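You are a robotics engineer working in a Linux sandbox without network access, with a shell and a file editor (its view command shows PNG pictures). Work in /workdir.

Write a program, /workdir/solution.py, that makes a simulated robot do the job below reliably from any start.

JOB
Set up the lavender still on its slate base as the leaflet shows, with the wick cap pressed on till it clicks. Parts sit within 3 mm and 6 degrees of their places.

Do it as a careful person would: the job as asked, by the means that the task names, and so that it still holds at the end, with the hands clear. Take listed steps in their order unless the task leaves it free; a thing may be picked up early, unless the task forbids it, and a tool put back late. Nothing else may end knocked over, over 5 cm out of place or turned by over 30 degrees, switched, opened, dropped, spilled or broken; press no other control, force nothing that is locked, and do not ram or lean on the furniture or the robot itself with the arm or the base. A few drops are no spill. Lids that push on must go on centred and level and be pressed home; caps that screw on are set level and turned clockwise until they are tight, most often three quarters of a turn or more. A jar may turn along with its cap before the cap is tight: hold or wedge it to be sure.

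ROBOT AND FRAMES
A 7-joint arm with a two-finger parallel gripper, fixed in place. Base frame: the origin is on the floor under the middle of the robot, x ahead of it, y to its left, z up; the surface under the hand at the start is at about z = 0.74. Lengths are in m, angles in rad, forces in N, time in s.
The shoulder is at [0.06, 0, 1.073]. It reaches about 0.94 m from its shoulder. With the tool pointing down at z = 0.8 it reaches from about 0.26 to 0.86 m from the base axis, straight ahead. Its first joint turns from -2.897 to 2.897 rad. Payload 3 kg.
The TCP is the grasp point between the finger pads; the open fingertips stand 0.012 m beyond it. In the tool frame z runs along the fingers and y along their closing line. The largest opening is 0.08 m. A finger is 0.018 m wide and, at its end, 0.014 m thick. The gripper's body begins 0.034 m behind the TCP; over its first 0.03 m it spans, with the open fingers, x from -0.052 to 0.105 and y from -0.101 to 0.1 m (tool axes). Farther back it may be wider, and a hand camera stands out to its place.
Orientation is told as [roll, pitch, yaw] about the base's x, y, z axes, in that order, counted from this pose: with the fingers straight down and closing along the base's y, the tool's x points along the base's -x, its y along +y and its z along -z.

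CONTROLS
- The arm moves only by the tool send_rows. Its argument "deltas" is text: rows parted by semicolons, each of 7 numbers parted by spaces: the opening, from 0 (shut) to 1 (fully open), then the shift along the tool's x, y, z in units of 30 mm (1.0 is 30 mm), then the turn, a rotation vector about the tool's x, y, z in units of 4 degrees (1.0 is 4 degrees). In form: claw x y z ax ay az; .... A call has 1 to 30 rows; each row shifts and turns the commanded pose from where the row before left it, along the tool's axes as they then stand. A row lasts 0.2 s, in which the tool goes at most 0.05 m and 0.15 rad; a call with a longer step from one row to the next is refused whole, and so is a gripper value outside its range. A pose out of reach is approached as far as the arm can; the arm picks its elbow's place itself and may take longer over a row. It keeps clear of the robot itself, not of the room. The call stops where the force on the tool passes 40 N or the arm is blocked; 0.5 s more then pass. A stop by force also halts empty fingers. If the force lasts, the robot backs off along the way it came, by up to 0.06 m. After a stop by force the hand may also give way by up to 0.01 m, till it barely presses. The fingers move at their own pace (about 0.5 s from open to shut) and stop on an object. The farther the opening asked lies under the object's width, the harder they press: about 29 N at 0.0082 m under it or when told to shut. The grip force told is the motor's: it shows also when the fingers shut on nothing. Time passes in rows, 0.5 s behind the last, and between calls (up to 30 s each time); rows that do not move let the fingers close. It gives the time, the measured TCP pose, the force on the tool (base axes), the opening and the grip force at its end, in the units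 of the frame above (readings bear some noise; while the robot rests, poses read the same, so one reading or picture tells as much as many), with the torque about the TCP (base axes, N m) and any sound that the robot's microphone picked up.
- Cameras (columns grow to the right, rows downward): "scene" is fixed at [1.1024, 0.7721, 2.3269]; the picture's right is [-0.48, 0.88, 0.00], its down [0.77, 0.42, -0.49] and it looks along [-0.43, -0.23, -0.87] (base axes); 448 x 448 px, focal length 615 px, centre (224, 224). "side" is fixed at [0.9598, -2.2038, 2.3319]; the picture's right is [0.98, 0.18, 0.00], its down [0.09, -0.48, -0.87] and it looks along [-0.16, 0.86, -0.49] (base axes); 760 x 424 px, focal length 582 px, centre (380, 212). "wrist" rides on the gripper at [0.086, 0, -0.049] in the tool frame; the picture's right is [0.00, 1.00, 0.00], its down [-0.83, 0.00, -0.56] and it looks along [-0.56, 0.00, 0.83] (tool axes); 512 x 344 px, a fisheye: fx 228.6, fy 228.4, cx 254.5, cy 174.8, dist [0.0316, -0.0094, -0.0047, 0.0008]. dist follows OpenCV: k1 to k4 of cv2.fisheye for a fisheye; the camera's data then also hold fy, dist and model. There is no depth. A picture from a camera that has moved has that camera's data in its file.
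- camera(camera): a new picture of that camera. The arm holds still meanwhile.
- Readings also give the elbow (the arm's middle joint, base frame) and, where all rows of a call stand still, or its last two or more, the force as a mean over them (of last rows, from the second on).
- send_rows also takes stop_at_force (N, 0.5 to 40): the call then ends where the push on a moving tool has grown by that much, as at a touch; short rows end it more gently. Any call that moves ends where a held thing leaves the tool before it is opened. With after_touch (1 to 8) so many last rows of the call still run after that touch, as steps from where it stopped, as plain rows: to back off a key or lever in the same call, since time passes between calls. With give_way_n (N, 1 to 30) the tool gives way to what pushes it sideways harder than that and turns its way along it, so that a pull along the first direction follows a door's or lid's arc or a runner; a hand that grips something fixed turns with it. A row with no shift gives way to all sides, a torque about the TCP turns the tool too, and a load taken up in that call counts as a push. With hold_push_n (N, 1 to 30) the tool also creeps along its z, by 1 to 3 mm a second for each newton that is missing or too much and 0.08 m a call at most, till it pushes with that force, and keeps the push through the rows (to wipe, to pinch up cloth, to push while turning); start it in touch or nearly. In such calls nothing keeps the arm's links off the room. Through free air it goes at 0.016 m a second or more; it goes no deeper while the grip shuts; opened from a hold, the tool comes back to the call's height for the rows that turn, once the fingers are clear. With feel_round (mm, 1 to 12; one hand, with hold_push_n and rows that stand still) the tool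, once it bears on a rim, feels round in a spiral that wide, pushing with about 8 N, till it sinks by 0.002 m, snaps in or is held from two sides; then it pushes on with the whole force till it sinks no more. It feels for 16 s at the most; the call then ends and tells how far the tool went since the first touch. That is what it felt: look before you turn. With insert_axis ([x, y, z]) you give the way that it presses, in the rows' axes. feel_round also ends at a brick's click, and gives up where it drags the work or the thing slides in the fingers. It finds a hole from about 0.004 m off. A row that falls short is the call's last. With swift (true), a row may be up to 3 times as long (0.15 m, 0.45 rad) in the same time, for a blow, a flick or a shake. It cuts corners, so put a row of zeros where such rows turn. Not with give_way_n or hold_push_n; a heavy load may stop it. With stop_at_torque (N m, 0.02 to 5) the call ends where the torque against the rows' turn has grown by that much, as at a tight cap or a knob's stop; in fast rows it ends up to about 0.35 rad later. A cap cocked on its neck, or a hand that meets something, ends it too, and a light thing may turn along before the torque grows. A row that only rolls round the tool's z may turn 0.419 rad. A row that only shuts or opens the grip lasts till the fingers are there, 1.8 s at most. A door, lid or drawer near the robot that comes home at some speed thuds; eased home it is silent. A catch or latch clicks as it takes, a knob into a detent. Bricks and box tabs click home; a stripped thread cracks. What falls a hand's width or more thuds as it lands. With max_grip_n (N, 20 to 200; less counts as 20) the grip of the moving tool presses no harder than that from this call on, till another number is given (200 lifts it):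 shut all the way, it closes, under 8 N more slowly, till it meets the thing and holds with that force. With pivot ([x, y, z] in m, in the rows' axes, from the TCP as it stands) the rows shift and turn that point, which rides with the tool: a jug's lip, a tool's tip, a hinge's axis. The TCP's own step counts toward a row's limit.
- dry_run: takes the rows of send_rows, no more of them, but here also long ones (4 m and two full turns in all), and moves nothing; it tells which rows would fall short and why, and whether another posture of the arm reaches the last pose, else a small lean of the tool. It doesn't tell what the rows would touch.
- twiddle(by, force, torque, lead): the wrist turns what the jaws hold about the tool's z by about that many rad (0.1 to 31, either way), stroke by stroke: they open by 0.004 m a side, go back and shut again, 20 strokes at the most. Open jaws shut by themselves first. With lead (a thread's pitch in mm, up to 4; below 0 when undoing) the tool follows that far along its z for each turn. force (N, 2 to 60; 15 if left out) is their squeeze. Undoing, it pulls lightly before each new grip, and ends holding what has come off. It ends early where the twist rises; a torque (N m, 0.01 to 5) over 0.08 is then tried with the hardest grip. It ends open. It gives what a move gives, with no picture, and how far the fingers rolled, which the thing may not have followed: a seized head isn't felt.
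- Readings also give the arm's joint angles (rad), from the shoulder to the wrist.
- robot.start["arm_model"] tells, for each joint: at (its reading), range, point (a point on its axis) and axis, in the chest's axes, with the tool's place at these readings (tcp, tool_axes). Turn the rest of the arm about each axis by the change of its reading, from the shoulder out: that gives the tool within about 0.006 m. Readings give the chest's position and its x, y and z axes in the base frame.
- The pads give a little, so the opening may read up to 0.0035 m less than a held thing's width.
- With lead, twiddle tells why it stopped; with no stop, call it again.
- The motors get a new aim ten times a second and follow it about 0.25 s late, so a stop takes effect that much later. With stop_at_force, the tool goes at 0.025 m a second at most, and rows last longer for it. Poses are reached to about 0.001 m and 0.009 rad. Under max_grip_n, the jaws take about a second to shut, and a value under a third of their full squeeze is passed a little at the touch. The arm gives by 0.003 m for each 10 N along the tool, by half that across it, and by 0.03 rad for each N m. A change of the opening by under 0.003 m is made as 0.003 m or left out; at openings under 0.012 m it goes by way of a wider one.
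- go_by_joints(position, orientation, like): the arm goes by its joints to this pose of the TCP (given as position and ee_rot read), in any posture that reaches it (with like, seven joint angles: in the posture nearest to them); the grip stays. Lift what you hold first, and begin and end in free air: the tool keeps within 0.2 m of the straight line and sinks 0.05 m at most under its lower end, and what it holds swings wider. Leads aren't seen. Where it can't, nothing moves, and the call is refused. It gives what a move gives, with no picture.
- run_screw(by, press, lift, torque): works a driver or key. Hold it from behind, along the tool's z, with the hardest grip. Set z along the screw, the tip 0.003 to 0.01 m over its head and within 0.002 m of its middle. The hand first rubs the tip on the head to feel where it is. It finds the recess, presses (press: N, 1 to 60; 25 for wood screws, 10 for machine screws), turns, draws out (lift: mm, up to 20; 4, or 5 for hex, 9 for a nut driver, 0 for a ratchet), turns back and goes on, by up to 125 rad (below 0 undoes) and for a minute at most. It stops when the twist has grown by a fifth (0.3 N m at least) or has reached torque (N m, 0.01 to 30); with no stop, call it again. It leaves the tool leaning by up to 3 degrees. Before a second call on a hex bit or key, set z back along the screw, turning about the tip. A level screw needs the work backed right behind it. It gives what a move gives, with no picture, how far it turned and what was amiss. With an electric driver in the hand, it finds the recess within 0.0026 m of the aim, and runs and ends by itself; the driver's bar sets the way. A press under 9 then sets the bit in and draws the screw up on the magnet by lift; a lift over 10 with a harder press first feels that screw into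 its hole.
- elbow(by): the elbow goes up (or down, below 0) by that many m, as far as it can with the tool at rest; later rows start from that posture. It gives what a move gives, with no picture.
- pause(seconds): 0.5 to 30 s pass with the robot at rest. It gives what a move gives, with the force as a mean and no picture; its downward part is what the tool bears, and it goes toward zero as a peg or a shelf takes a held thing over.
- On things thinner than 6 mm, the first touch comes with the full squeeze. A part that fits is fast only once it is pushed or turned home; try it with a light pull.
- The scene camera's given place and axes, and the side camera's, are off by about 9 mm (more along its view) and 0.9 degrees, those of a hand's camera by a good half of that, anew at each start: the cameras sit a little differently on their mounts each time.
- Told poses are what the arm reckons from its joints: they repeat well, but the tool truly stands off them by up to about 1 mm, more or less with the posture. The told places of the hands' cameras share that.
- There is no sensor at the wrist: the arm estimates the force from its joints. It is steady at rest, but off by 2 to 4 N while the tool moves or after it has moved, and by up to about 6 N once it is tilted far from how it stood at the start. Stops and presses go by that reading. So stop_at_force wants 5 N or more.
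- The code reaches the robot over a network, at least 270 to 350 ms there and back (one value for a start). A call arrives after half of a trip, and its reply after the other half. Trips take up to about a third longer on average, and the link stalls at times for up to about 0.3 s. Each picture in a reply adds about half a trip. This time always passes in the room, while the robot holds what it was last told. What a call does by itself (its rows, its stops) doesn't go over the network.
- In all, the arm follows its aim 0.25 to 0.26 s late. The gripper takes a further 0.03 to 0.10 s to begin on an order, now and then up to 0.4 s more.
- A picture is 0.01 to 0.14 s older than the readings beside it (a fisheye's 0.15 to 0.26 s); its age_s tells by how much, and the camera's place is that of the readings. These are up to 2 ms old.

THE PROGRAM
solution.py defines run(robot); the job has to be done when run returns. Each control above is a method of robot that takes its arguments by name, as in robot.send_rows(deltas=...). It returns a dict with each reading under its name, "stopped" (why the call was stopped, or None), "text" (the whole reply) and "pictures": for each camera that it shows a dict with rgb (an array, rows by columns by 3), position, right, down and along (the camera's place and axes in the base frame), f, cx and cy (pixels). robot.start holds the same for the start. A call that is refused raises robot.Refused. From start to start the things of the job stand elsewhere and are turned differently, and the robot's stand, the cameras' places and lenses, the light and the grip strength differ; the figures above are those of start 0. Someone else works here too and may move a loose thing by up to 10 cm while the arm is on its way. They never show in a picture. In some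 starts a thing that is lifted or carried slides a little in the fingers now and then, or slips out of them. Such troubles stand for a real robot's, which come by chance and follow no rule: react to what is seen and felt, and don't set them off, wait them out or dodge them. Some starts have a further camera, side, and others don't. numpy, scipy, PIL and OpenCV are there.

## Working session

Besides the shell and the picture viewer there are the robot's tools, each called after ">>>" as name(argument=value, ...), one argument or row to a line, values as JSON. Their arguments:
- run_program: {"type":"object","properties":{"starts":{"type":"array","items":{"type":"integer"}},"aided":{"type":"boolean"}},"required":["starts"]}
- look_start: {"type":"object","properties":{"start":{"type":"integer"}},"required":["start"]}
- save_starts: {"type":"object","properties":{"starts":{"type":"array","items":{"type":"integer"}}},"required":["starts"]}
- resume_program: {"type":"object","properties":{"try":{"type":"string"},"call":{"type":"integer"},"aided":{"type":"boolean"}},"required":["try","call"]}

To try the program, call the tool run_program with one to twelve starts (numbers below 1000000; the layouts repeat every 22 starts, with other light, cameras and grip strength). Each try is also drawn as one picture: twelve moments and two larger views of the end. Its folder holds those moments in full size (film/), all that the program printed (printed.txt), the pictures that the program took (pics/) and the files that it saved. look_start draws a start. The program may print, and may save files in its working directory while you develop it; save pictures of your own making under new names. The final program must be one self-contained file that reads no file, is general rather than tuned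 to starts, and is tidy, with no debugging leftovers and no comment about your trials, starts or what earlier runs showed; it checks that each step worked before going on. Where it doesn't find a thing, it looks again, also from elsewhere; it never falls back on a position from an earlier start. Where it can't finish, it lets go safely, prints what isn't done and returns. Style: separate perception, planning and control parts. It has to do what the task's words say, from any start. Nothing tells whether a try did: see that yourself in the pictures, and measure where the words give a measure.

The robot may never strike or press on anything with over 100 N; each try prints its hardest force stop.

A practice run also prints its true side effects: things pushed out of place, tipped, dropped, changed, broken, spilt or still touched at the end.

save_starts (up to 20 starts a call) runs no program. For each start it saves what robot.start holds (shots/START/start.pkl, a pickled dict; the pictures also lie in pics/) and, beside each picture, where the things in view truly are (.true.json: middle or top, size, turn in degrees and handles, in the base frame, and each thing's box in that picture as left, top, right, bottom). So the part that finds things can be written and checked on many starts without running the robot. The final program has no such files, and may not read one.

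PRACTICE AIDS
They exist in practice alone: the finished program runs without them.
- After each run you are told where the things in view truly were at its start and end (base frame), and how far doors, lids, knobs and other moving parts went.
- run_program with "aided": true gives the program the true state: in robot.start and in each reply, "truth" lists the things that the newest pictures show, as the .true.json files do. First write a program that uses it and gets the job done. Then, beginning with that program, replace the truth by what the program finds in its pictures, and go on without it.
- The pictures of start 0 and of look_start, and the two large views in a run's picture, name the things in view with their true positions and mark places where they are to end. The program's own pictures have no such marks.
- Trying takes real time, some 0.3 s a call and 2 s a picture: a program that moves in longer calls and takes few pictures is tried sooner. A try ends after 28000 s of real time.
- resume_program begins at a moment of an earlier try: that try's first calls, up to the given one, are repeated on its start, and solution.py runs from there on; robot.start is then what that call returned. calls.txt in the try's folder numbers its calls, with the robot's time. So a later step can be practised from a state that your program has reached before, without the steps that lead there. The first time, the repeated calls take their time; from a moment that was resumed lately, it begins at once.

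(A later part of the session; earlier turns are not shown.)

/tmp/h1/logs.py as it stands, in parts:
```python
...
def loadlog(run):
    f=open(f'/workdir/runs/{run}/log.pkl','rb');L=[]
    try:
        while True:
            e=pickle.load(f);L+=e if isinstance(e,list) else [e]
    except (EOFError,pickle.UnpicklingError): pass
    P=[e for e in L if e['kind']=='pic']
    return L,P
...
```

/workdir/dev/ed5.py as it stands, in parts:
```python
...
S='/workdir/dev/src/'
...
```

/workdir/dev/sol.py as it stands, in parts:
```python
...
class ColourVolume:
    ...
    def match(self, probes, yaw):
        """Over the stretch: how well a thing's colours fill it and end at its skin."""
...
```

>>> run_program(
  starts=[30,31,32,33,34,35,36,37],
  aided=true,
)

```text
start 30: the program ran to its end; ended at 2161 s after 842 calls; force stops 0; side effects: none; picture: runs/020_start30/film.png
truly, at the start (base frame, m): slate base middle [0.444, 0.536, 0.751], turned 68.0 degrees; iron leg middle [0.002, 0.543, 0.785], turned -42.0 degrees; iron leg middle [0.032, 0.516, 0.785], turned -42.0 degrees; iron leg middle [0.061, 0.489, 0.785], turned -42.0 degrees; iron leg middle [0.031, 0.575, 0.785], turned -42.0 degrees; iron leg middle [0.061, 0.549, 0.785], turned -42.0 degrees; iron leg middle [0.091, 0.522, 0.785], turned -42.0 degrees; trivet ring middle [0.164, 0.608, 0.747], turned -147.0 degrees; trivet ring middle [-0.017, 0.776, 0.747], turned 5.0 degrees; spirit burner middle [0.164, 0.423, 0.755], turned -115.0 degrees; small beaker middle [0.256, 0.346, 0.761], turned 138.0 degrees; copper boiler middle [0.564, 0.269, 0.777], turned 91.0 degrees; copper column middle [0.321, 0.22, 0.766], turned -55.0 degrees; lavender cartridge middle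 [0.333, 0.313, 0.753], turned -125.0 degrees; onion head middle [0.428, 0.181, 0.77], turned 130.0 degrees; cooling bucket middle [0.621, 0.009, 0.775], turned 106.0 degrees
truly, at the end (base frame, m): slate base middle [0.444, 0.536, 0.751], turned 68.0 degrees; trivet ring middle [0.418, 0.466, 0.815], turned -172.0 degrees; trivet ring middle [0.474, 0.606, 0.815], turned -52.0 degrees; copper boiler middle [0.417, 0.47, 0.851], turned 112.0 degrees; copper column middle [0.417, 0.471, 0.905], turned -34.0 degrees; lavender cartridge middle [0.421, 0.472, 0.915], turned -74.0 degrees; onion head middle [0.421, 0.186, 0.77], turned 128.0 degrees; cooling bucket middle [0.473, 0.603, 0.849], turned 163.0 degrees; cooling coil middle [0.473, 0.604, 0.869], turned 66.0 degrees; swan neck pipe middle [0.231, 0.759, 0.807], turned -71.0 degrees
At the drop ring: a part slipped out of the fingers.
At the coil: a part slipped out of the fingers.
At the cartridge: the fingertips didn't meet the part where it should be.
At the cartridge: the fingertips didn't meet the part where it should be.
At the cartridge: the fingertips didn't meet the part where it should be.
At the cartridge: the fingertips didn't meet the part where it should be.
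At the cartridge: the fingertips didn't meet the part where it should be.
At the cartridge: the fingertips didn't meet the part where it should be.
At the cartridge: the fingertips didn't meet the part where it should be.
At the cartridge: the fingertips didn't meet the part where it should be.
At the cartridge: the fingertips didn't meet the part where it should be.
At the cartridge: the fingertips didn't meet the part where it should be.
At the coil: the fingertips didn't meet the part where it should be.
At the coil: the fingertips didn't meet the part where it should be.
At the coil: the fingertips didn't meet the part where it should be.
At the coil: the fingertips didn't meet the part where it should be.
At the coil: the fingertips didn't meet the part where it should be.
At the coil: the fingertips didn't meet the part where it should be.
At the coil: the fingertips didn't meet the part where it should be.
At the coil: the fingertips didn't meet the part where it should be.
Stopped: the coil has been tried often enough.
Not done: coil, cartridge, head, pipe.

start 31: the program ran to its end; ended at 1012 s after 471 calls; force stops 0; side effects: none; picture: runs/020_start31/film.png
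truly, at the start (base frame, m): slate base middle [0.436, 0.577, 0.751], turned -43.0 degrees; iron leg middle [0.089, 0.66, 0.785], turned -52.0 degrees; iron leg middle [0.113, 0.629, 0.785], turned -52.0 degrees; iron leg middle [0.138, 0.597, 0.785], turned -52.0 degrees; iron leg middle [0.123, 0.687, 0.785], turned -52.0 degrees; iron leg middle [0.148, 0.656, 0.785], turned -52.0 degrees; iron leg middle [0.173, 0.624, 0.785], turned -52.0 degrees; trivet ring middle [0.496, 0.74, 0.747], turned 41.0 degrees; trivet ring middle [0.202, 0.761, 0.747], turned 151.0 degrees; spirit burner middle [0.227, 0.508, 0.755], turned -38.0 degrees; small beaker middle [0.255, 0.598, 0.761], turned -131.0 degrees; copper boiler middle [0.595, 0.391, 0.777], turned -51.0 degrees; copper column middle [0.361, 0.417, 0.766], turned 90.0 degrees; lavender cartridge middle [0.587, 0.6, 0.753], turned 43.0 degrees; onion head middle [0.452, 0.322, 0.77], turned -23.0 degrees; cooling bucket middle [0.745, 0.213, 0.775], turned 49.0 degrees
truly, at the end (base frame, m): slate base middle [0.436, 0.577, 0.751], turned -43.0 degrees; iron leg middle [0.502, 0.481, 0.783], turned -81.0 degrees; iron leg middle [0.415, 0.661, 0.783], turned -77.0 degrees; iron leg middle [0.521, 0.562, 0.783], turned -72.0 degrees; trivet ring middle [0.491, 0.53, 0.815], turned -43.0 degrees; trivet ring middle [0.384, 0.623, 0.815], turned -164.0 degrees; spirit burner middle [0.383, 0.627, 0.773], turned -57.0 degrees; copper boiler middle [0.382, 0.628, 0.851], turned -22.0 degrees; copper column middle [0.382, 0.627, 0.905], turned 96.0 degrees; lavender cartridge middle [0.383, 0.625, 0.906], turned -24.0 degrees; onion head middle [0.382, 0.627, 0.952], turned 0.0 degrees; cooling bucket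 middle [0.489, 0.527, 0.849], turned 77.0 degrees; cooling coil middle [0.487, 0.526, 0.869], turned -43.0 degrees; swan neck pipe middle [0.434, 0.576, 0.953], turned -44.0 degrees
At the leg 3: the leg 3 may sit high.
The still is set up.

start 32: the program ran to its end; ended at 923 s after 460 calls; force stops 0; side effects: none; picture: runs/020_start32/film.png
truly, at the start (base frame, m): slate base middle [0.595, 0.53, 0.751], turned -122.0 degrees; iron leg middle [0.189, 0.542, 0.785], turned -47.0 degrees; iron leg middle [0.216, 0.513, 0.785], turned -47.0 degrees; iron leg middle [0.244, 0.484, 0.785], turned -47.0 degrees; iron leg middle [0.221, 0.572, 0.785], turned -47.0 degrees; iron leg middle [0.248, 0.543, 0.785], turned -47.0 degrees; iron leg middle [0.276, 0.514, 0.785], turned -47.0 degrees; trivet ring middle [0.316, 0.627, 0.747], turned -49.0 degrees; trivet ring middle [0.08, 0.657, 0.747], turned -159.0 degrees; spirit burner middle [0.367, 0.425, 0.755], turned -124.0 degrees; small beaker middle [0.459, 0.329, 0.761], turned -153.0 degrees; copper boiler middle [0.708, 0.308, 0.777], turned -30.0 degrees; copper column middle [0.535, 0.238, 0.766], turned -106.0 degrees; lavender cartridge middle [0.416, 0.256, 0.753], turned 131.0 degrees; onion head middle [0.6, 0.165, 0.77], turned -145.0 degrees; cooling bucket middle [0.7, 0.069, 0.775], turned 45.0 degrees
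truly, at the end (base frame, m): slate base middle [0.595, 0.53, 0.751], turned -122.0 degrees; iron leg middle [0.675, 0.566, 0.783], turned -25.0 degrees; iron leg middle [0.557, 0.517, 0.783], turned -73.0 degrees; iron leg middle [0.513, 0.446, 0.783], turned -74.0 degrees; iron leg middle [0.635, 0.639, 0.783], turned -1.0 degrees; iron leg middle [0.591, 0.569, 0.783], turned -85.0 degrees; iron leg middle [0.596, 0.444, 0.783], turned -84.0 degrees; trivet ring middle [0.559, 0.467, 0.815], turned -122.0 degrees; trivet ring middle [0.631, 0.591, 0.815], turned 118.0 degrees; spirit burner middle [0.633, 0.591, 0.773], turned -54.0 degrees; small beaker middle [0.556, 0.469, 0.779], turned -156.0 degrees; copper boiler middle [0.634, 0.593, 0.851], turned -8.0 degrees; copper column middle [0.634, 0.592, 0.905], turned 132.0 degrees; lavender cartridge middle [0.633, 0.591, 0.906], turned -14.0 degrees; onion head middle [0.633, 0.591, 0.952], turned 159.0 degrees; cooling bucket middle [0.556, 0.469, 0.849], turned 79.0 degrees
At the coil: the coil sits badly.
The still is set up.

start 33: the program ran to its end; ended at 975 s after 465 calls; force stops 0; side effects: none; picture: runs/020_start33/film.png
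truly, at the start (base frame, m): slate base middle [0.498, 0.599, 0.751], turned 29.0 degrees; iron leg middle [0.114, 0.617, 0.785], turned -49.0 degrees; iron leg middle [0.14, 0.586, 0.785], turned -49.0 degrees; iron leg middle [0.167, 0.556, 0.785], turned -49.0 degrees; iron leg middle [0.147, 0.646, 0.785], turned -49.0 degrees; iron leg middle [0.173, 0.615, 0.785], turned -49.0 degrees; iron leg middle [0.2, 0.585, 0.785], turned -49.0 degrees; trivet ring middle [0.248, 0.687, 0.747], turned -40.0 degrees; trivet ring middle [0.089, 0.766, 0.747], turned 153.0 degrees; spirit burner middle [0.248, 0.438, 0.755], turned -120.0 degrees; small beaker middle [0.623, 0.474, 0.761], turned -2.0 degrees; copper boiler middle [0.553, 0.293, 0.777], turned -58.0 degrees; copper column middle [0.342, 0.416, 0.766], turned -70.0 degrees; lavender cartridge middle [0.428, 0.327, 0.753], turned 8.0 degrees; onion head middle [0.498, 0.185, 0.77], turned 55.0 degrees; cooling bucket middle [0.622, 0.085, 0.775], turned -170.0 degrees
truly, at the end (base frame, m): slate base middle [0.498, 0.599, 0.751], turned 29.0 degrees; iron leg middle [0.41, 0.522, 0.783], turned -79.0 degrees; iron leg middle [0.412, 0.606, 0.783], turned -67.0 degrees; iron leg middle [0.538, 0.676, 0.783], turned -104.0 degrees; trivet ring middle [0.566, 0.635, 0.815], turned -91.0 degrees; trivet ring middle [0.432, 0.561, 0.815], turned 149.0 degrees; spirit burner middle [0.434, 0.563, 0.773], turned -115.0 degrees; small beaker middle [0.56, 0.635, 0.779], turned 15.0 degrees; copper boiler middle [0.435, 0.564, 0.851], turned -30.0 degrees; copper column middle [0.435, 0.564, 0.905], turned -64.0 degrees; lavender cartridge middle [0.434, 0.561, 0.906], turned 57.0 degrees; onion head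 middle [0.434, 0.564, 0.952], turned 77.0 degrees; cooling bucket middle [0.561, 0.634, 0.849], turned -94.0 degrees; cooling coil middle [0.56, 0.636, 0.869], turned 26.0 degrees; swan neck pipe middle [0.497, 0.593, 0.943], turned 25.0 degrees; wick cap middle [0.434, 0.563, 0.793], turned -12.0 degrees
At the column: a part isn't where it was.
The still is set up.

start 34: the program ran to its end; ended at 984 s after 480 calls; force stops 0; side effects: none; picture: runs/020_start34/film.png
truly, at the start (base frame, m): slate base middle [0.41, 0.577, 0.751], turned 69.0 degrees; iron leg middle [0.013, 0.601, 0.785], turned -31.0 degrees; iron leg middle [0.047, 0.581, 0.785], turned -31.0 degrees; iron leg middle [0.082, 0.56, 0.785], turned -31.0 degrees; iron leg middle [0.035, 0.639, 0.785], turned -31.0 degrees; iron leg middle [0.07, 0.619, 0.785], turned -31.0 degrees; iron leg middle [0.104, 0.598, 0.785], turned -31.0 degrees; trivet ring middle [0.178, 0.67, 0.747], turned -41.0 degrees; trivet ring middle [0.01, 0.821, 0.747], turned 91.0 degrees; spirit burner middle [0.224, 0.474, 0.755], turned -40.0 degrees; small beaker middle [0.14, 0.449, 0.761], turned -138.0 degrees; copper boiler middle [0.566, 0.332, 0.777], turned -131.0 degrees; copper column middle [0.329, 0.306, 0.766], turned -29.0 degrees; lavender cartridge middle [0.266, 0.39, 0.753], turned -166.0 degrees; onion head middle [0.408, 0.255, 0.77], turned -156.0 degrees; cooling bucket middle [0.568, 0.139, 0.775], turned -152.0 degrees
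truly, at the end (base frame, m): slate base middle [0.41, 0.577, 0.751], turned 69.0 degrees; iron leg middle [0.338, 0.526, 0.783], turned -70.0 degrees; iron leg middle [0.421, 0.539, 0.783], turned -94.0 degrees; iron leg middle [0.473, 0.674, 0.783], turned -57.0 degrees; iron leg middle [0.391, 0.461, 0.783], turned -71.0 degrees; iron leg middle [0.391, 0.662, 0.783], turned -45.0 degrees; iron leg middle [0.443, 0.596, 0.783], turned -33.0 degrees; trivet ring middle [0.386, 0.511, 0.815], turned -51.0 degrees; trivet ring middle [0.433, 0.646, 0.815], turned 69.0 degrees; spirit burner middle [0.384, 0.509, 0.773], turned -42.0 degrees; small beaker middle [0.436, 0.645, 0.779], turned -176.0 degrees; copper boiler middle [0.383, 0.509, 0.851], turned -113.0 degrees; copper column middle [0.383, 0.509, 0.905], turned -20.0 degrees; lavender cartridge middle [0.383, 0.508, 0.906], turned -177.0 degrees; onion head middle [0.383, 0.509, 0.952], turned -136.0 degrees; cooling bucket middle [0.435, 0.645, 0.849], turned -95.0 degrees
At the boiler: the fingers didn't get hold of a part.
The still is set up.

start 35: the program ran to its end; ended at 929 s after 450 calls; force stops 0; side effects: none; picture: runs/020_start35/film.png
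truly, at the start (base frame, m): slate base middle [0.516, 0.375, 0.751], turned -45.0 degrees; iron leg middle [0.16, 0.461, 0.785], turned -46.0 degrees; iron leg middle [0.188, 0.432, 0.785], turned -46.0 degrees; iron leg middle [0.215, 0.403, 0.785], turned -46.0 degrees; iron leg middle [0.192, 0.492, 0.785], turned -46.0 degrees; iron leg middle [0.219, 0.463, 0.785], turned -46.0 degrees; iron leg middle [0.247, 0.434, 0.785], turned -46.0 degrees; trivet ring middle [0.331, 0.535, 0.747], turned -56.0 degrees; trivet ring middle [0.161, 0.679, 0.747], turned 153.0 degrees; spirit burner middle [0.385, 0.315, 0.755], turned -19.0 degrees; small beaker middle [0.685, 0.445, 0.761], turned -35.0 degrees; copper boiler middle [0.641, 0.185, 0.777], turned -49.0 degrees; copper column middle [0.54, 0.138, 0.766], turned -41.0 degrees; lavender cartridge middle [0.758, 0.239, 0.753], turned 131.0 degrees; onion head middle [0.616, 0.051, 0.77], turned -35.0 degrees; cooling bucket middle [0.801, -0.086, 0.775], turned -43.0 degrees
truly, at the end (base frame, m): slate base middle [0.516, 0.375, 0.751], turned -45.0 degrees; iron leg middle [0.58, 0.277, 0.783], turned -91.0 degrees; trivet ring middle [0.468, 0.428, 0.815], turned -45.0 degrees; trivet ring middle [0.565, 0.325, 0.815], turned 75.0 degrees; small beaker middle [0.567, 0.324, 0.779], turned -32.0 degrees; copper boiler middle [0.465, 0.427, 0.851], turned -22.0 degrees; copper column middle [0.465, 0.426, 0.905], turned -15.0 degrees; onion head middle [0.465, 0.426, 0.952], turned 3.0 degrees; cooling bucket middle [0.568, 0.323, 0.849], turned -2.0 degrees; cooling coil middle [0.568, 0.323, 0.869], turned -45.0 degrees; swan neck pipe middle [0.517, 0.375, 0.953], turned -45.0 degrees
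At the coil: the coil sits badly.
The still is set up.

start 36: the program ran to its end; ended at 829 s after 428 calls; force stops 0; side effects: none; picture: runs/020_start36/film.png
truly, at the start (base frame, m): slate base middle [0.437, 0.458, 0.751], turned -49.0 degrees; iron leg middle [0.138, 0.512, 0.785], turned -47.0 degrees; iron leg middle [0.116, 0.6, 0.785], turned -47.0 degrees; iron leg middle [0.143, 0.571, 0.785], turned -47.0 degrees; iron leg middle [0.17, 0.542, 0.785], turned -47.0 degrees; trivet ring middle [0.25, 0.6, 0.747], turned -49.0 degrees; trivet ring middle [0.044, 0.811, 0.747], turned 104.0 degrees; spirit burner middle [0.268, 0.308, 0.755], turned 96.0 degrees; small beaker middle [0.33, 0.387, 0.761], turned -30.0 degrees; copper boiler middle [0.626, 0.298, 0.777], turned 61.0 degrees; copper column middle [0.465, 0.242, 0.766], turned -101.0 degrees; lavender cartridge middle [0.362, 0.296, 0.753], turned -71.0 degrees; onion head middle [0.537, 0.134, 0.77], turned -35.0 degrees; cooling bucket middle [0.678, 0.005, 0.775], turned -46.0 degrees; cooling coil middle [0.732, 0.15, 0.783], turned -49.0 degrees; swan neck pipe middle [0.358, 0.79, 0.807], turned -32.0 degrees
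truly, at the end (base frame, m): slate base middle [0.437, 0.458, 0.751], turned -49.0 degrees; trivet ring middle [0.392, 0.515, 0.815], turned -49.0 degrees; trivet ring middle [0.482, 0.405, 0.815], turned 72.0 degrees; copper boiler middle [0.389, 0.512, 0.851], turned 97.0 degrees; copper column middle [0.389, 0.512, 0.905], turned -78.0 degrees; onion head middle [0.389, 0.513, 0.952], turned 13.0 degrees; cooling bucket middle [0.485, 0.403, 0.849], turned 2.0 degrees; cooling coil middle [0.485, 0.404, 0.869], turned -48.0 degrees; swan neck pipe middle [0.437, 0.459, 0.953], turned -49.0 degrees
The still is set up.

start 37: the program ran to its end; ended at 937 s after 454 calls; force stops 0; side effects: none; picture: runs/020_start37/film.png
truly, at the start (base frame, m): slate base middle [0.521, 0.59, 0.751], turned -118.0 degrees; iron leg middle [0.081, 0.559, 0.785], turned -61.0 degrees; iron leg middle [0.101, 0.524, 0.785], turned -61.0 degrees; iron leg middle [0.121, 0.489, 0.785], turned -61.0 degrees; iron leg middle [0.12, 0.581, 0.785], turned -61.0 degrees; iron leg middle [0.139, 0.546, 0.785], turned -61.0 degrees; iron leg middle [0.159, 0.511, 0.785], turned -61.0 degrees; trivet ring middle [0.245, 0.62, 0.747], turned -30.0 degrees; trivet ring middle [0.043, 0.737, 0.747], turned 88.0 degrees; spirit burner middle [0.337, 0.269, 0.755], turned 131.0 degrees; small beaker middle [0.353, 0.342, 0.761], turned 122.0 degrees; copper boiler middle [0.59, 0.251, 0.777], turned -45.0 degrees; copper column middle [0.693, 0.137, 0.766], turned 98.0 degrees; lavender cartridge middle [0.507, 0.342, 0.753], turned -79.0 degrees; onion head middle [0.428, 0.227, 0.77], turned -73.0 degrees; cooling bucket middle [0.557, 0.083, 0.775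], turned 36.0 degrees
truly, at the end (base frame, m): slate base middle [0.521, 0.59, 0.751], turned -118.0 degrees; iron leg middle [0.529, 0.504, 0.783], turned -92.0 degrees; iron leg middle [0.447, 0.499, 0.783], turned -95.0 degrees; iron leg middle [0.597, 0.632, 0.783], turned -154.0 degrees; trivet ring middle [0.487, 0.529, 0.815], turned 2.0 degrees; trivet ring middle [0.554, 0.658, 0.815], turned 2.0 degrees; spirit burner middle [0.555, 0.655, 0.773], turned 25.0 degrees; small beaker middle [0.487, 0.525, 0.779], turned 125.0 degrees; copper boiler middle [0.554, 0.654, 0.851], turned 41.0 degrees; copper column middle [0.554, 0.654, 0.905], turned -176.0 degrees; onion head middle [0.553, 0.654, 0.952], turned 165.0 degrees; cooling bucket middle [0.488, 0.526, 0.849], turned 75.0 degrees; cooling coil middle [0.486, 0.525, 0.869], turned -116.0 degrees; swan neck pipe middle [0.519, 0.59, 0.953], turned -118.0 degrees
At the head: a part slipped out of the fingers.
The still is set up.
```

```bash
cd /workdir/dev; python score.py 020; cd ../runs; grep -n "\[pipe\]" 020_start33/log.txt | head -1
```

```text
020_start30 15 max xy 282.8 column:xy2.2,z0.0,t0,y0 cartridge:xy5.3,z9.8,t90,y0 head:xy282.8,z-182.0,t0,y0
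020_start31 15 max xy 3.1 beaker:xy3.1,z0.0,t0,y0
020_start32 15 max xy 1.6 
020_start33 18 max xy 6.1 coil:xy2.3,z0.0,t0,y-3 cartridge:xy2.9,z0.8,t0,y0 pipe:xy6.1,z-9.3,t9,y-4
020_start34 15 max xy 1.7 
020_start35 18 max xy 1.8 
020_start36 18 max xy 1.8 
020_start37 18 max xy 2.0 head:xy2.0,z0.0,t0,y0 pipe:xy2.0,z0.7,t0,y0
638:look [pipe] body=[386.2, 844.4, 752.2]/[0.0, 0.0, -31.8] was=[386.0, 843.1, 752.2]/[0.0, 0.0, -31.7] quality=0.778 grip=[-5.0, 0.0, 84.4]/[-8.4, -147.6, -54.3] cost=10.1 to=pipe
```

View /workdir/runs/020_start33/film.png

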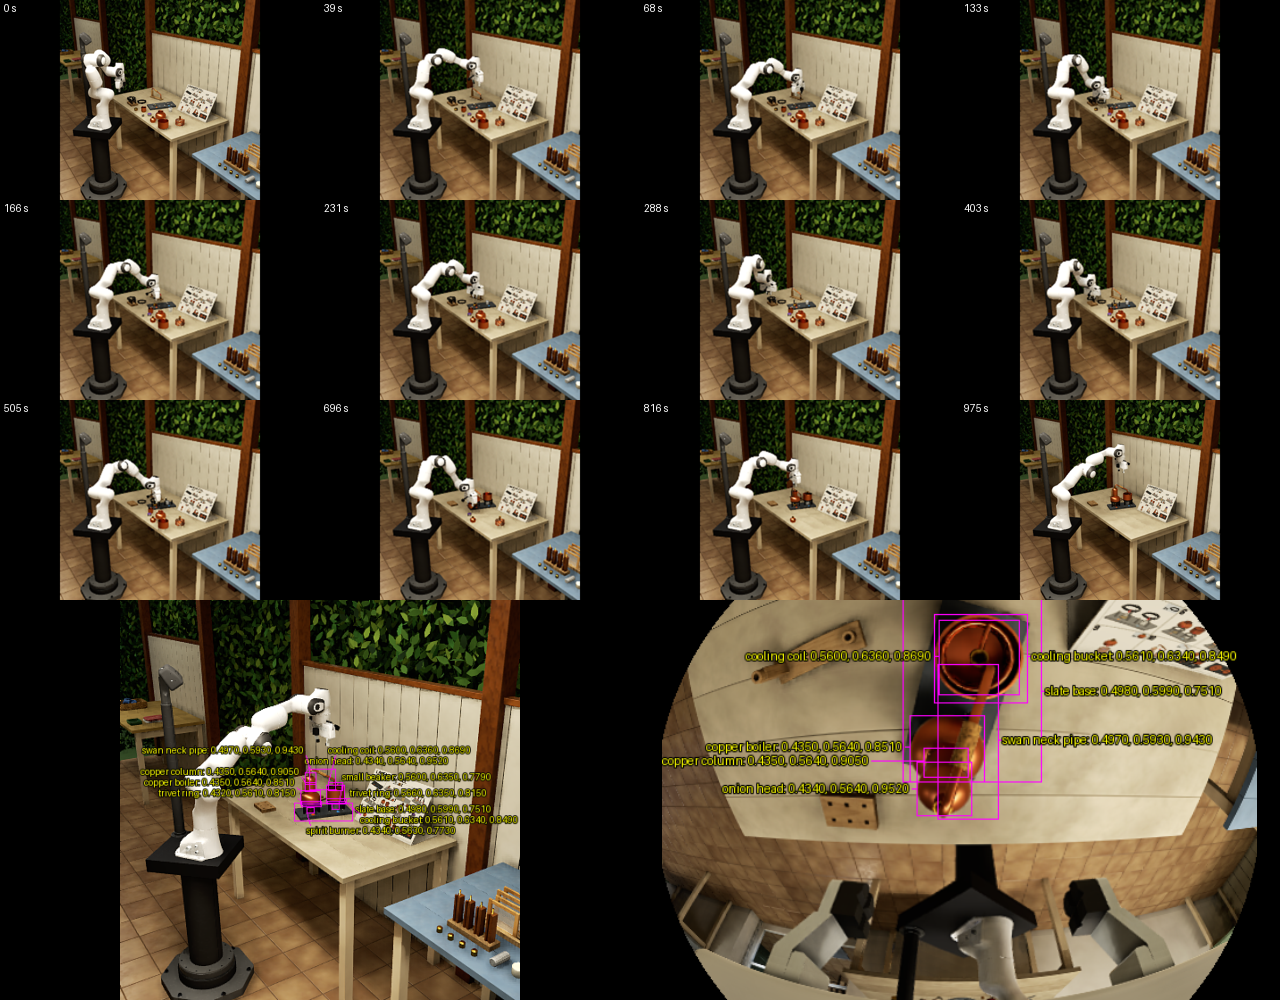

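```bash
cd /workdir/runs; sed -n '636,700p' 020_start33/log.txt | cut -c1-260; grep -n "\[coil\]" 020_start33/log.txt | cut -c1-250
```

```text
   c425 t890.5 n7  p[0.3546, 0.8216, 0.884] F[4.6, 1.3, -1.3] w0.0333 g0.0 mean force: [4.26, 1.25, -0.67]
   pic 92 line_up 440MB
look [pipe] body=[386.2, 844.4, 752.2]/[0.0, 0.0, -31.8] was=[386.0, 843.1, 752.2]/[0.0, 0.0, -31.7] quality=0.778 grip=[-5.0, 0.0, 84.4]/[-8.4, -147.6, -54.3] cost=10.1 to=pipe
   c427 t892.8 n1 {'stop_at_force': 8} p[0.3646, 0.8316, 0.8692] F[0.8, 1.6, 1.9] w0.0333 g0.1 
   c428 t894.3 n1 {'stop_at_force': 8} p[0.3718, 0.8373, 0.8535] F[1.9, 1.0, 0.1] w0.0333 g0.0 
   c429 t895.8 n1 {'stop_at_force': 8} p[0.3781, 0.8438, 0.8426] F[1.4, 2.2, -1.0] w0.0333 g0.0 
   c430 t897.1 n1 {'stop_at_force': 8} p[0.3825, 0.847, 0.8379] F[2.2, 1.4, 0.4] w0.0333 g0.0 
   c431 t899.1 n4  p[0.3824, 0.847, 0.8378] F[2.4, 1.7, 0.5] w0.0168 g28.2 mean force: [2.36, 1.56, 0.51]
   pic 93 take 440MB
shut [pipe] held=[-38.2, -50.6, 57.7]/[8.4, 147.8, 54.4] shown=0.433
   c433 t902.4 n9  p[0.3822, 0.8485, 0.8972] F[2.0, 0.2, -1.5] w0.0168 g28.3 mean force: [2.02, 0.76, -1.37]
   c434 t908.7 n27  p[0.4926, 0.597, 1.0265] F[2.5, 1.1, -0.2] w0.0168 g28.3 mean force: [2.34, 1.14, -0.39]
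   pic 94 check_load 440MB
load [pipe] held=[-38.2, -49.6, 57.7]/[8.4, 147.8, 54.4] kept=0.722 merit=0.722 slid=[0.4, 0.4, -0.7]/[0.1, 0.4, 0.1] most=1.22
slate [pipe] slate=[496.5, 600.6, 740.2]/[0.0, 0.0, 29.1] was=[497.1, 600.6, 740.2]/[0.0, 0.0, 29.1] shown=0.984
   c436 t911.0 n1 {'stop_at_force': 8} p[0.4919, 0.5974, 1.013] F[1.1, 1.6, 0.1] w0.0168 g27.7 
   c437 t912.1 n1 {'stop_at_force': 8} p[0.4925, 0.5978, 1.0059] F[0.7, 0.4, -1.2] w0.0168 g28.3 
   c438 t913.2 n1 {'stop_at_force': 8} p[0.492, 0.5973, 0.999] F[2.2, 1.2, 0.2] w0.0168 g28.4 
   c439 t914.8 n8 {'stop_at_force': 6} p[0.492, 0.5981, 0.9947] F[1.0, 1.9, -0.2] w0.0168 g28.3 stopped in row 4: the force on the tool changed by as much as was asked; the commanded pose now lies on the row's line, as far along as the tool got
sunk [pipe] proud=11.5 miss=[0.2, 0.8, 11.5]
   pic 95 check_load 440MB
load [pipe] held=[-38.2, -49.6, 57.7]/[8.4, 147.8, 54.4] kept=0.719 merit=0.719 slid=[0.1, 0.3, 0.5]/[0.1, -0.4, -0.4] most=0.934
   c441 t917.4 n4 {'hold_push_n': 10} p[0.4915, 0.5983, 0.9889] F[-0.2, 1.6, 6.2] w0.0171 g28.3 mean force: [-0.24, 1.35, 4.11]
pushed [pipe] proud=5.82
   c442 t919.8 n8  p[0.4917, 0.5984, 1.0281] F[1.8, 1.4, -0.2] w0.0168 g28.3 mean force: [1.42, 1.49, -0.36]
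   c443 t921.3 n3  p[0.493, 0.5974, 1.0277] F[0.4, 0.9, -0.7] w0.0168 g27.8 mean force: [0.36, 0.93, -0.64]
   pic 96 check_load 440MB
load [pipe] held=[-38.2, -49.6, 57.7]/[8.4, 147.8, 54.4] kept=0.604 merit=0.635 slid=[0.9, 0.3, -1.5]/[0.2, -4.4, -0.4] most=10.1
slate [pipe] slate=[496.4, 600.7, 740.2]/[0.0, 0.0, 29.1] was=[497.1, 600.6, 740.2]/[0.0, 0.0, 29.1] shown=0.984
   c445 t923.6 n1 {'stop_at_force': 8} p[0.4913, 0.5986, 1.0116] F[2.7, 0.6, -0.7] w0.0168 g27.7 
   c446 t924.8 n1 {'stop_at_force': 8} p[0.4919, 0.5983, 1.0031] F[0.6, 1.7, -0.8] w0.0168 g28.1 
   c447 t925.8 n1 {'stop_at_force': 8} p[0.492, 0.5987, 0.9986] F[0.9, 0.6, 0.8] w0.0168 g28.2 
   c448 t927.5 n9 {'stop_at_force': 6} p[0.4912, 0.5986, 0.9941] F[1.1, 1.5, -0.2] w0.0171 g27.8 stopped in row 4: the force on the tool changed by as much as was asked; the commanded pose now lies on the row's line, as far along as the tool got
sunk [pipe] proud=12.5 miss=[-0.2, -0.6, 12.5]
   pic 97 check_load 440MB
load [pipe] held=[-42.0, -49.2, 52.9]/[6.8, 143.6, 53.8] kept=0.728 merit=0.728 slid=[-0.3, 0.0, 0.5]/[0.0, 0.0, 0.0] most=0.495
   c450 t929.9 n4 {'hold_push_n': 10} p[0.491, 0.5992, 0.991] F[-0.7, 1.4, 6.9] w0.0171 g27.9 mean force: [-0.67, 1.74, 5.56]
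pushed [pipe] proud=9.45
   c451 t940.8 n5 {'hold_push_n': 10, 'feel_round': 4} p[0.4933, 0.5966, 0.9702] F[1.8, 1.6, 1.8] w0.0168 g28.2 mean force: [0.52, 1.46, 7.0] | the tool went since the first touch: [0.0021, -0.0027, -0.0208] | stopped in row 5: it sank and bears again, or is h
felt [pipe] proud=-11.3 text=mean force: [0.52, 1.46, 7.0] | the tool went since the first touch: [0.0021, -0.0027, -0.0208] | stopped in row 5: it sank and bears again, or is held from two sides; the commanded pose is now the measured one
   c452 t942.4 n3  p[0.4932, 0.5964, 0.9698] F[-0.7, 1.0, 0.2] w0.0319 g0.1 mean force: [0.05, 1.28, 0.76]
   c453 t945.1 n9  p[0.5084, 0.5645, 1.0182] F[1.1, 0.5, -0.6] w0.0319 g0.1 mean force: [0.74, -0.1, -0.62]
state placed 18 missing [] 
round at call 453
   pic 98 measure 440MB
slate [pipe] slate=[496.6, 600.5, 740.2]/[0.0, 0.0, 29.1] was=[497.1, 600.6, 740.2]/[0.0, 0.0, 29.1] shown=0.984
measure [pipe] off=[1.2, -0.1, -0.0]/[-0.0, -0.0, -0.3] shown=0.421 misfit=0.401
   c455 t947.2 n1  p[0.5083, 0.5646, 1.0181] F[0.9, 0.5, -0.6] w0.0798 g0.1 mean force: [0.96, 0.44, -0.68]
   c456 t951.7 n18  p[0.4971, 0.6002, 1.0521] F[-0.2, 0.7, 1.9] w0.0798 g0.0 mean force: [-0.36, 0.66, 1.72]
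   pic 99 views_from 440MB
   c458 t957.1 n20  p[0.4859, 0.5851, 1.0523] F[0.4, 1.5, 0.2] w0.0798 g0.1 mean force: [0.37, 1.5, 0.08]
   pic 100 views_from 440MB
   c460 t962.8 n21  p[0.4969, 0.6005, 1.0518] F[0.4, 1.6, 1.1] w0.0798 g0.0 mean force: [0.37, 1.61, 1.07]
   pic 101 views_from 440MB
   c462 t964.9 n0 {'posture': [0.911, 0.675, 0.044, 1.131, -0.023, 1.335, -1.491]} p[0.4974, 0.6005, 1.0521] F[0.4, -1.3, 0.0] w0.0798 g0.1 
   c463 t970.0 n21  p[0.4973, 0.6004, 1.0522] F[-0.3, 1.0, 1.0] w0.0798 g0.1 mean force: [-0.17, 0.87, 0.87]
   pic 102 views_from 440MB
slate2 [pipe] slate=[497.0, 600.7, 740.2]/[0.0, 0.0, 29.1] was=[497.1, 600.6, 740.2]/[0.0, 0.0, 29.1] most=0.245
inspect [pipe] name=pipe seated_shown=0.441 free_shown=0.497 off=0.418 part=[1.3, 0.3, -0.0]/[-0.0, -0.1, -0.2]
scene placed 18 missing [] 
   c465 t975.0 n12  p[0.4966, 0.6001, 1.152] F[0.2, 2.2, 0.5] w0.0798 g0.1 mean force: [0.04, 1.68, 0.54]
537:look [coil] body=[766.3, 184.4, 740.2]/[0.0, 0.0, 12.8] was=[766.2, 182.8, 740.2]/[0.0, 0.0, 132.6] quality=0.756 grip=[0.0, 0.0, 78.3]/[-177.0, -23.3, -12.4] cost=1.36 to=coil
543:look [coil] body=[766.0, 184.4, 740.2]/[0.0, 0.0, 13.6] was=[766.3, 184.4, 740.2]/[0.0, 0.0, 15.8] quality=0.725 grip=[0.0, 0.0, 78.3]/[177.0, -23.3, 12.4] cost=1.28 to=coil
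550:shut [coil] held=[-11.1, 0.6, 78.1]/[-176.9, 23.5, -12.8] shown=0.768
554:load [coil] held=[-11.1, 0.0, 78.1]/[-176.9, 23.5, -12.8] kept=0.658 merit=0.658 slid=[-0.0, 0.3, -0.6]/[0.1, 0.1, -0.2] most=0.7
555:slate [coil] slate=[497.2, 601.1, 740.2]/[0.0, 0.0, 29.1] was=[497.1, 600.6, 740.2]/[0.0, 0.0, 29.1] shown=0.898
560:sunk [coil] proud=-0.135 miss=[-0.1, 1.2, -0.1]
566:slate [coil] slate=[497.4, 601.2, 740.2]/[0.0, 0.0, 29.1] was=[497.1, 600.6, 740.2]/[0.0, 0.0, 29.1] shown=0.832
567:measure [coil] off=[0.7, 0.8, -0.0]/[0.0, -0.0, 0.1] shown=0.607 misfit=0.333
```

```bash
cd /workdir/dev; cat m1.py
```

```text
from logs import *
run=sys.argv[1];L,P=loadlog(run)
idx=[int(a) for a in sys.argv[2:]]
mont([lab(P[i]['picture']['rgb'],f"{i} {P[i]['tag']}") for i in idx],3)
```

```bash
cd /workdir/dev; cat > s5.py <<'EOF'
import re,glob,numpy as np,collections
M=collections.defaultdict(list);S=collections.defaultdict(list);I=collections.defaultdict(list)
for f in sorted(glob.glob('/workdir/runs/0[12]*/log.txt')):
    run=f.split('/')[-2]
    if int(run[:3])<12: continue
    for l in open(f):
        m=re.match(r'measure \[(.*?)\].*shown=([\d.]+)',l)
        if m: M[m[1].rstrip('123456 ')].append((float(m[2]),run))
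        m=re.match(r'sunk \[(.*?)\] proud=([-\d.e]+)',l)
        if m: S[m[1].rstrip('123456 ')].append((float(m[2]),run))
        m=re.match(r'inspect \[.*?\] name=(.*?) seated_shown=([\d.]+) free_shown=([\d.]+)',l)
        if m: I[m[1].rstrip('123456 ')].append((float(m[2]),float(m[3]),run))
print('measure')
for k,v in M.items(): v.sort(); print(k,len(v),'median',v[len(v)//2][0],[(a,r[1:].replace('_start',':')) for a,r in v[:5]])
print('sunk')
for k,v in S.items(): a=np.array([x[0] for x in v]); print(k,len(v),np.percentile(a,[0,5,50,90]).round(1),[(a,r[1:].replace('_start',':')) for a,r in v if a>1.8 or a<-1.8])
print('inspect')
for k,v in I.items(): v.sort(); print(k,len(v),'median',v[len(v)//2][0],[(a,b,r[1:].replace('_start',':')) for a,b,r in v[:5]])
EOF
python s5.py; python m1.py 020_start33 94 95 96 97 98 100
```

```text
measure
burner 46 median 0.778 [(0.677, '20:32'), (0.681, '16:7'), (0.699, '16:15'), (0.704, '16:6'), (0.704, '20:37')]
beaker 52 median 0.86 [(0.223, '17:15'), (0.275, '17:15'), (0.297, '17:15'), (0.308, '17:15'), (0.348, '17:15')]
wick cap 98 median 0.896 [(0.725, '17:15'), (0.758, '14:15'), (0.774, '16:15'), (0.782, '17:14'), (0.784, '12:6')]
leg 246 median 0.849 [(0.395, '17:15'), (0.64, '20:33'), (0.688, '12:6'), (0.7, '16:15'), (0.706, '16:15')]
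flame ring 50 median 0.823 [(0.275, '17:15'), (0.282, '17:15'), (0.285, '17:15'), (0.293, '17:15'), (0.306, '17:15')]
drop ring 40 median 0.844 [(0.299, '17:15'), (0.761, '16:15'), (0.784, '12:6'), (0.787, '19:27'), (0.791, '20:36')]
boiler 38 median 0.82 [(0.695, '20:37'), (0.698, '12:10'), (0.702, '20:32'), (0.728, '14:6'), (0.739, '12:6')]
bucket 36 median 0.897 [(0.773, '20:30'), (0.805, '12:6'), (0.808, '12:3'), (0.814, '19:27'), (0.818, '14:8')]
column 34 median 0.797 [(0.687, '16:15'), (0.699, '20:32'), (0.709, '12:3'), (0.733, '20:33'), (0.736, '20:34')]
coil 44 median 0.548 [(0.412, '14:8'), (0.437, '19:22'), (0.463, '20:35'), (0.467, '19:23'), (0.478, '12:0')]
cartridge 57 median 0.718 [(0.509, '20:30'), (0.52, '12:6'), (0.527, '20:36'), (0.541, '20:30'), (0.55, '20:30')]
head 32 median 0.732 [(0.623, '12:11'), (0.634, '20:33'), (0.637, '14:6'), (0.648, '17:8'), (0.661, '12:6')]
pipe 24 median 0.831 [(0.421, '20:33'), (0.719, '16:6'), (0.776, '14:8'), (0.787, '19:22'), (0.798, '19:25')]
sunk
burner 40 [-0.6 -0.5 -0.   0.3] []
beaker 55 [-2.3 -1.1  0.1  0.8] [(-2.16, '14:2'), (-2.34, '14:2'), (2.48, '19:22'), (2.49, '19:22'), (2.38, '19:22'), (2.08, '19:22')]
wick cap 50 [-0.4 -0.1  1.3  6.1] [(6.62, '14:6'), (5.13, '17:2'), (1.86, '17:6'), (6.46, '17:7'), (6.75, '19:22'), (6.08, '19:23'), (6.83, '19:28'), (5.23, '19:28'), (6.04, '20:30'), (6.55, '20:36')]
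leg 235 [-1.3 -0.3  0.   0.5] [(2.82, '14:6'), (10.8, '16:2'), (9.41, '16:2'), (11.9, '17:15'), (11.1, '17:15'), (11.0, '17:15'), (11.3, '17:15'), (11.3, '17:15'), (11.2, '17:15'), (11.9, '17:15'), (11.8, '17:15'), (10.8, '17:7'), (11.0, '17:7'), (10.7, '17:8'), (10.8, '17:9'), (9.29, '17:9'), (9.97, '19:22'), (3.26, '19:24'), (9.46, '20:30'), (3.07, '20:31')]
flame ring 37 [-2.1 -0.4  0.1  2. ] [(-2.09, '14:13'), (9.75, '17:15'), (6.11, '19:24'), (3.38, '19:27'), (10.2, '20:33')]
drop ring 38 [-2.9 -0.4  0.1  0.7] [(12.2, '17:15'), (9.6, '17:15'), (-2.92, '17:15')]
boiler 37 [-0.4 -0.2  0.   0.3] [(4.46, '20:30')]
bucket 50 [-0.4 -0.3  0.1  0.6] []
column 38 [-0.5 -0.4 -0.1  0.3] []
coil 31 [-1.5 -0.2  0.2  0.4] []
head 24 [-0.6 -0.5  0.1  0.8] [(2.38, '17:8')]
pipe 24 [-1.4 -0.4 -0.   2.6] [(3.25, '14:6'), (11.5, '20:33'), (12.5, '20:33')]
inspect
pipe 25 median 0.845 [(0.423, 0.524, '14:6'), (0.441, 0.497, '20:33'), (0.769, 0.783, '16:15'), (0.782, 0.818, '20:34'), (0.79, 0.805, '17:8')]
wick cap 205 median 0.846 [(0.483, 0.505, '17:15'), (0.599, 0.628, '14:15'), (0.634, 0.656, '14:15'), (0.654, 0.646, '14:15'), (0.657, 0.592, '14:15')]
beaker 162 median 0.857 [(0.494, 0.761, '17:15'), (0.647, 0.763, '16:15'), (0.68, 0.729, '17:15'), (0.685, 0.74, '17:15'), (0.687, 0.665, '17:15')]
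burner 46 median 0.741 [(0.674, 0.682, '17:6'), (0.694, 0.688, '16:8'), (0.698, 0.724, '16:7'), (0.704, 0.7, '14:7'), (0.704, 0.753, '14:8')]
leg 383 median 0.909 [(0.264, 0.277, '17:15'), (0.265, 0.318, '17:15'), (0.271, 0.321, '17:15'), (0.272, 0.327, '17:15'), (0.273, 0.301, '17:15')]
coil 101 median 0.566 [(0.399, 0.503, '14:6'), (0.441, 0.562, '20:35'), (0.489, 0.559, '17:13'), (0.499, 0.525, '17:13'), (0.514, 0.58, '17:2')]
head 29 median 0.742 [(0.351, 0.728, '14:6'), (0.603, 0.771, '12:6'), (0.625, 0.773, '17:6'), (0.671, 0.82, '12:6'), (0.692, 0.794, '14:13')]
bucket 22 median 0.893 [(0.42, 0.876, '14:6'), (0.502, 0.888, '17:14'), (0.804, 0.756, '12:3'), (0.865, 0.879, '14:9'), (0.874, 0.853, '16:15')]
drop ring 40 median 0.672 [(0.259, 0.304, '17:15'), (0.277, 0.314, '17:15'), (0.281, 0.317, '17:15'), (0.284, 0.307, '17:15'), (0.287, 0.302, '17:15')]
flame ring 16 median 0.266 [(0.223, 0.247, '17:15'), (0.24, 0.268, '17:15'), (0.243, 0.266, '17:15'), (0.261, 0.289, '17:15'), (0.262, 0.302, '17:15')]
boiler 7 median 0.755 [(0.565, 0.881, '14:13'), (0.716, 0.686, '14:9'), (0.718, 0.725, '20:33'), (0.755, 0.775, '17:14'), (0.769, 0.772, '16:13')]
cartridge 29 median 0.458 [(0.355, 0.669, '14:6'), (0.399, 0.463, '20:30'), (0.405, 0.45, '20:30'), (0.419, 0.419, '20:30'), (0.424, 0.412, '20:30')]
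column 29 median 0.808 [(0.753, 0.784, '17:13'), (0.761, 0.785, '17:13'), (0.764, 0.766, '17:13'), (0.768, 0.796, '17:13'), (0.778, 0.793, '17:13')]
```

View /workdir/view/m.png

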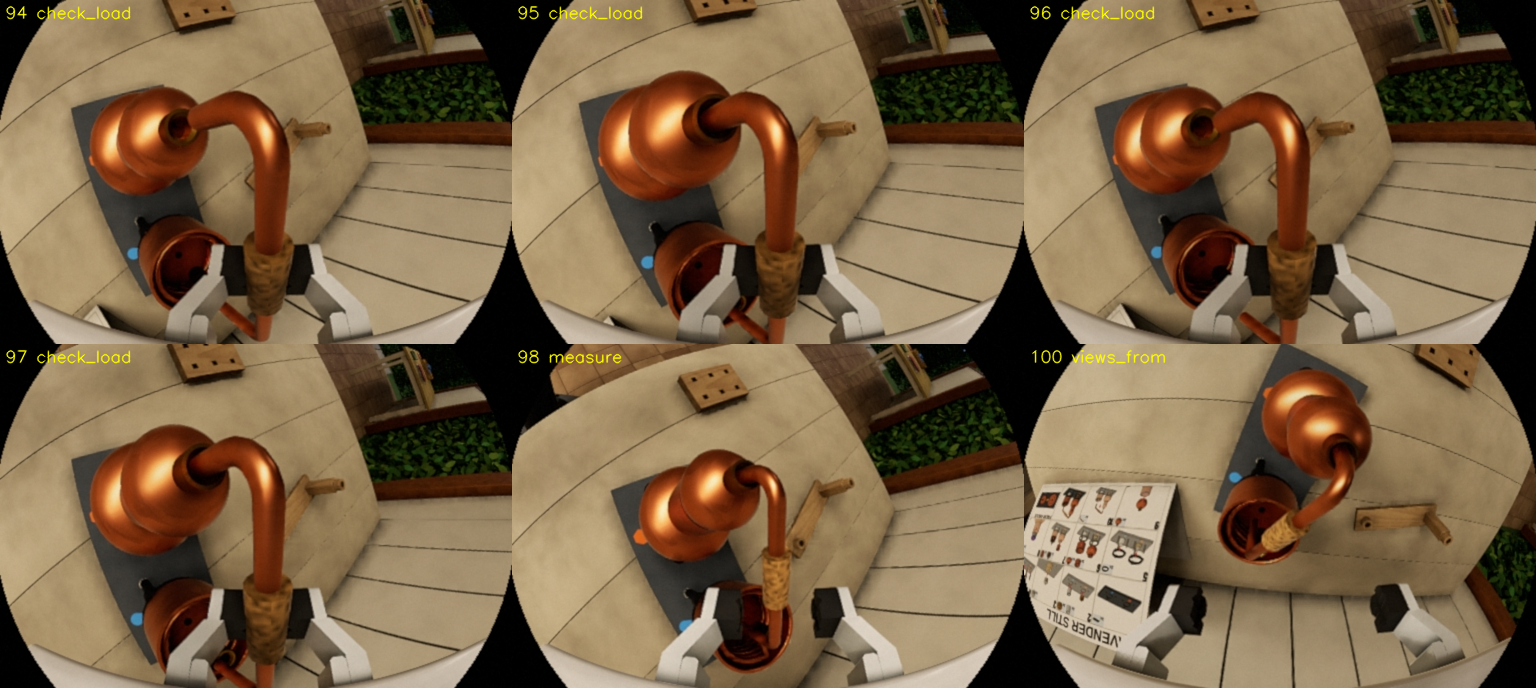

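```bash
cd /workdir/dev; cat > s6.py <<'EOF'
from logs import *
L,P=loadlog(sys.argv[1]);names=sys.argv[4:]
for n in range(int(sys.argv[2]),min(int(sys.argv[3]),len(P))):
    p=P[n];print(n,p['tag'],p.get('step'),' | '.join(f"{x['name'].split()[-1]} {x['centre']} y{x['yaw']:.0f} t{x.get('tilt')}" for x in p['truth'] or [] if any(k in x['name'] for k in names)))
EOF
python s6.py 020_start33 78 103 coil pipe head slate; grep -n "\[head\]" ../runs/020_start33/log.txt | cut -c1-200
```

```text
78 measure column base [0.498, 0.599, 0.751] y29 t0 | head [0.498, 0.185, 0.77] y55 t0 | coil [0.766, 0.183, 0.783] y14 t0 | pipe [0.387, 0.842, 0.807] y-32 t0
79 line_up coil base [0.498, 0.599, 0.751] y29 t0 | head [0.498, 0.185, 0.77] y55 t0 | coil [0.766, 0.183, 0.783] y14 t0 | pipe [0.387, 0.842, 0.807] y-32 t0
80 line_up coil base [0.498, 0.599, 0.751] y29 t0 | head [0.498, 0.185, 0.77] y55 t0
81 take coil base [0.498, 0.599, 0.751] y29 t0 | head [0.498, 0.185, 0.77] y55 t0 | coil [0.766, 0.183, 0.783] y14 t0 | pipe [0.387, 0.842, 0.807] y-32 t0
82 check_load coil base [0.498, 0.599, 0.751] y29 t0 | head [0.498, 0.185, 0.77] y55 t0 | coil [0.563, 0.635, 0.957] y29 t0 | pipe [0.387, 0.842, 0.807] y-32 t0
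83 measure coil base [0.498, 0.599, 0.751] y29 t0 | head [0.498, 0.185, 0.77] y55 t0 | coil [0.562, 0.636, 0.869] y29 t0 | pipe [0.387, 0.842, 0.807] y-32 t0
84 line_up cartridge base [0.498, 0.599, 0.751] y29 t0 | head [0.498, 0.185, 0.77] y55 t0 | coil [0.562, 0.636, 0.869] y29 t0 | pipe [0.387, 0.842, 0.807] y-32 t0
85 take cartridge base [0.498, 0.599, 0.751] y29 t0 | head [0.498, 0.185, 0.77] y55 t0 | coil [0.562, 0.636, 0.869] y29 t0 | pipe [0.387, 0.842, 0.807] y-32 t0
86 check_load cartridge base [0.498, 0.599, 0.751] y29 t0 | head [0.498, 0.185, 0.77] y55 t0 | coil [0.562, 0.636, 0.869] y29 t0 | pipe [0.387, 0.842, 0.807] y-32 t0
87 measure cartridge base [0.498, 0.599, 0.751] y29 t0 | head [0.498, 0.185, 0.77] y55 t0 | coil [0.562, 0.636, 0.869] y29 t0 | pipe [0.387, 0.842, 0.807] y-32 t0
88 line_up head base [0.498, 0.599, 0.751] y29 t0 | head [0.498, 0.185, 0.77] y55 t0
89 take head base [0.498, 0.599, 0.751] y29 t0 | head [0.498, 0.185, 0.77] y48 t0
90 check_load head base [0.498, 0.599, 0.751] y29 t0 | head [0.434, 0.564, 0.99] y76 t0 | coil [0.562, 0.636, 0.869] y29 t0 | pipe [0.387, 0.842, 0.807] y-32 t0
91 measure head base [0.498, 0.599, 0.751] y29 t0 | head [0.435, 0.565, 0.952] y76 t0 | coil [0.562, 0.636, 0.869] y29 t0 | pipe [0.387, 0.842, 0.807] y-32 t0
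92 line_up pipe base [0.498, 0.599, 0.751] y29 t0 | head [0.435, 0.565, 0.952] y76 t0 | coil [0.562, 0.636, 0.869] y29 t0 | pipe [0.387, 0.842, 0.807] y-32 t0
93 take pipe base [0.498, 0.599, 0.751] y29 t0 | head [0.435, 0.565, 0.952] y76 t0 | coil [0.562, 0.636, 0.869] y29 t0 | pipe [0.387, 0.842, 0.807] y-31 t2
94 check_load pipe base [0.498, 0.599, 0.751] y29 t0 | head [0.435, 0.565, 0.952] y76 t0 | coil [0.562, 0.636, 0.869] y29 t0 | pipe [0.499, 0.597, 0.996] y30 t2
95 check_load pipe base [0.498, 0.599, 0.751] y29 t0 | head [0.435, 0.563, 0.952] y76 t0 | coil [0.562, 0.636, 0.869] y29 t0 | pipe [0.5, 0.598, 0.966] y29 t4
96 check_load pipe base [0.498, 0.599, 0.751] y29 t0 | head [0.435, 0.564, 0.952] y76 t0 | coil [0.563, 0.636, 0.869] y29 t0 | pipe [0.502, 0.597, 0.999] y28 t6
97 check_load pipe base [0.498, 0.599, 0.751] y29 t0 | head [0.435, 0.564, 0.952] y76 t0 | coil [0.563, 0.636, 0.869] y29 t0 | pipe [0.5, 0.598, 0.965] y29 t5
98 measure pipe base [0.498, 0.599, 0.751] y29 t0 | head [0.434, 0.564, 0.952] y77 t0 | coil [0.56, 0.636, 0.869] y26 t0 | pipe [0.497, 0.593, 0.943] y25 t9
99 views_from pipe base [0.498, 0.599, 0.751] y29 t0 | head [0.434, 0.564, 0.952] y77 t0 | coil [0.56, 0.636, 0.869] y26 t0 | pipe [0.497, 0.593, 0.943] y25 t9
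100 views_from pipe base [0.498, 0.599, 0.751] y29 t0 | head [0.434, 0.564, 0.952] y77 t0 | coil [0.56, 0.636, 0.869] y26 t0 | pipe [0.497, 0.593, 0.943] y25 t9
101 views_from pipe base [0.498, 0.599, 0.751] y29 t0 | head [0.434, 0.564, 0.952] y77 t0 | coil [0.56, 0.636, 0.869] y26 t0 | pipe [0.497, 0.593, 0.943] y25 t9
102 views_from pipe base [0.498, 0.599, 0.751] y29 t0 | head [0.434, 0.564, 0.952] y77 t0 | coil [0.56, 0.636, 0.869] y26 t0 | pipe [0.497, 0.593, 0.943] y25 t9
606:look [head] body=[498.4, 186.2, 740.2]/[0.0, 0.0, 0.0] was=[498.4, 185.3, 740.2]/[0.0, 0.0, 0.0] quality=0.827 grip=[0.0, 0.0, 60.0]/[0.0, 180.0, 0.0] cost=0.537 to=head
613:shut [head] held=[0.3, -0.4, 60.8]/[0.1, -180.0, -0.4] shown=0.82
617:load [head] held=[0.3, 0.0, 60.8]/[0.1, -180.0, -0.4] kept=0.7 merit=0.7 slid=[0.8, 0.2, -0.4]/[0.2, 0.1, -0.0] most=0.914
618:slate [head] slate=[496.8, 600.4, 740.2]/[0.0, 0.0, 29.1] was=[497.1, 600.6, 740.2]/[0.0, 0.0, 29.1] shown=0.984
623:sunk [head] proud=0.207 miss=[0.4, 1.6, 0.2]
629:slate [head] slate=[496.9, 600.3, 740.2]/[0.0, 0.0, 29.1] was=[497.1, 600.6, 740.2]/[0.0, 0.0, 29.1] shown=0.985
630:measure [head] off=[-0.2, 0.6, 0.0]/[0.0, 0.0, 24.0] shown=0.634 misfit=0.219
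```

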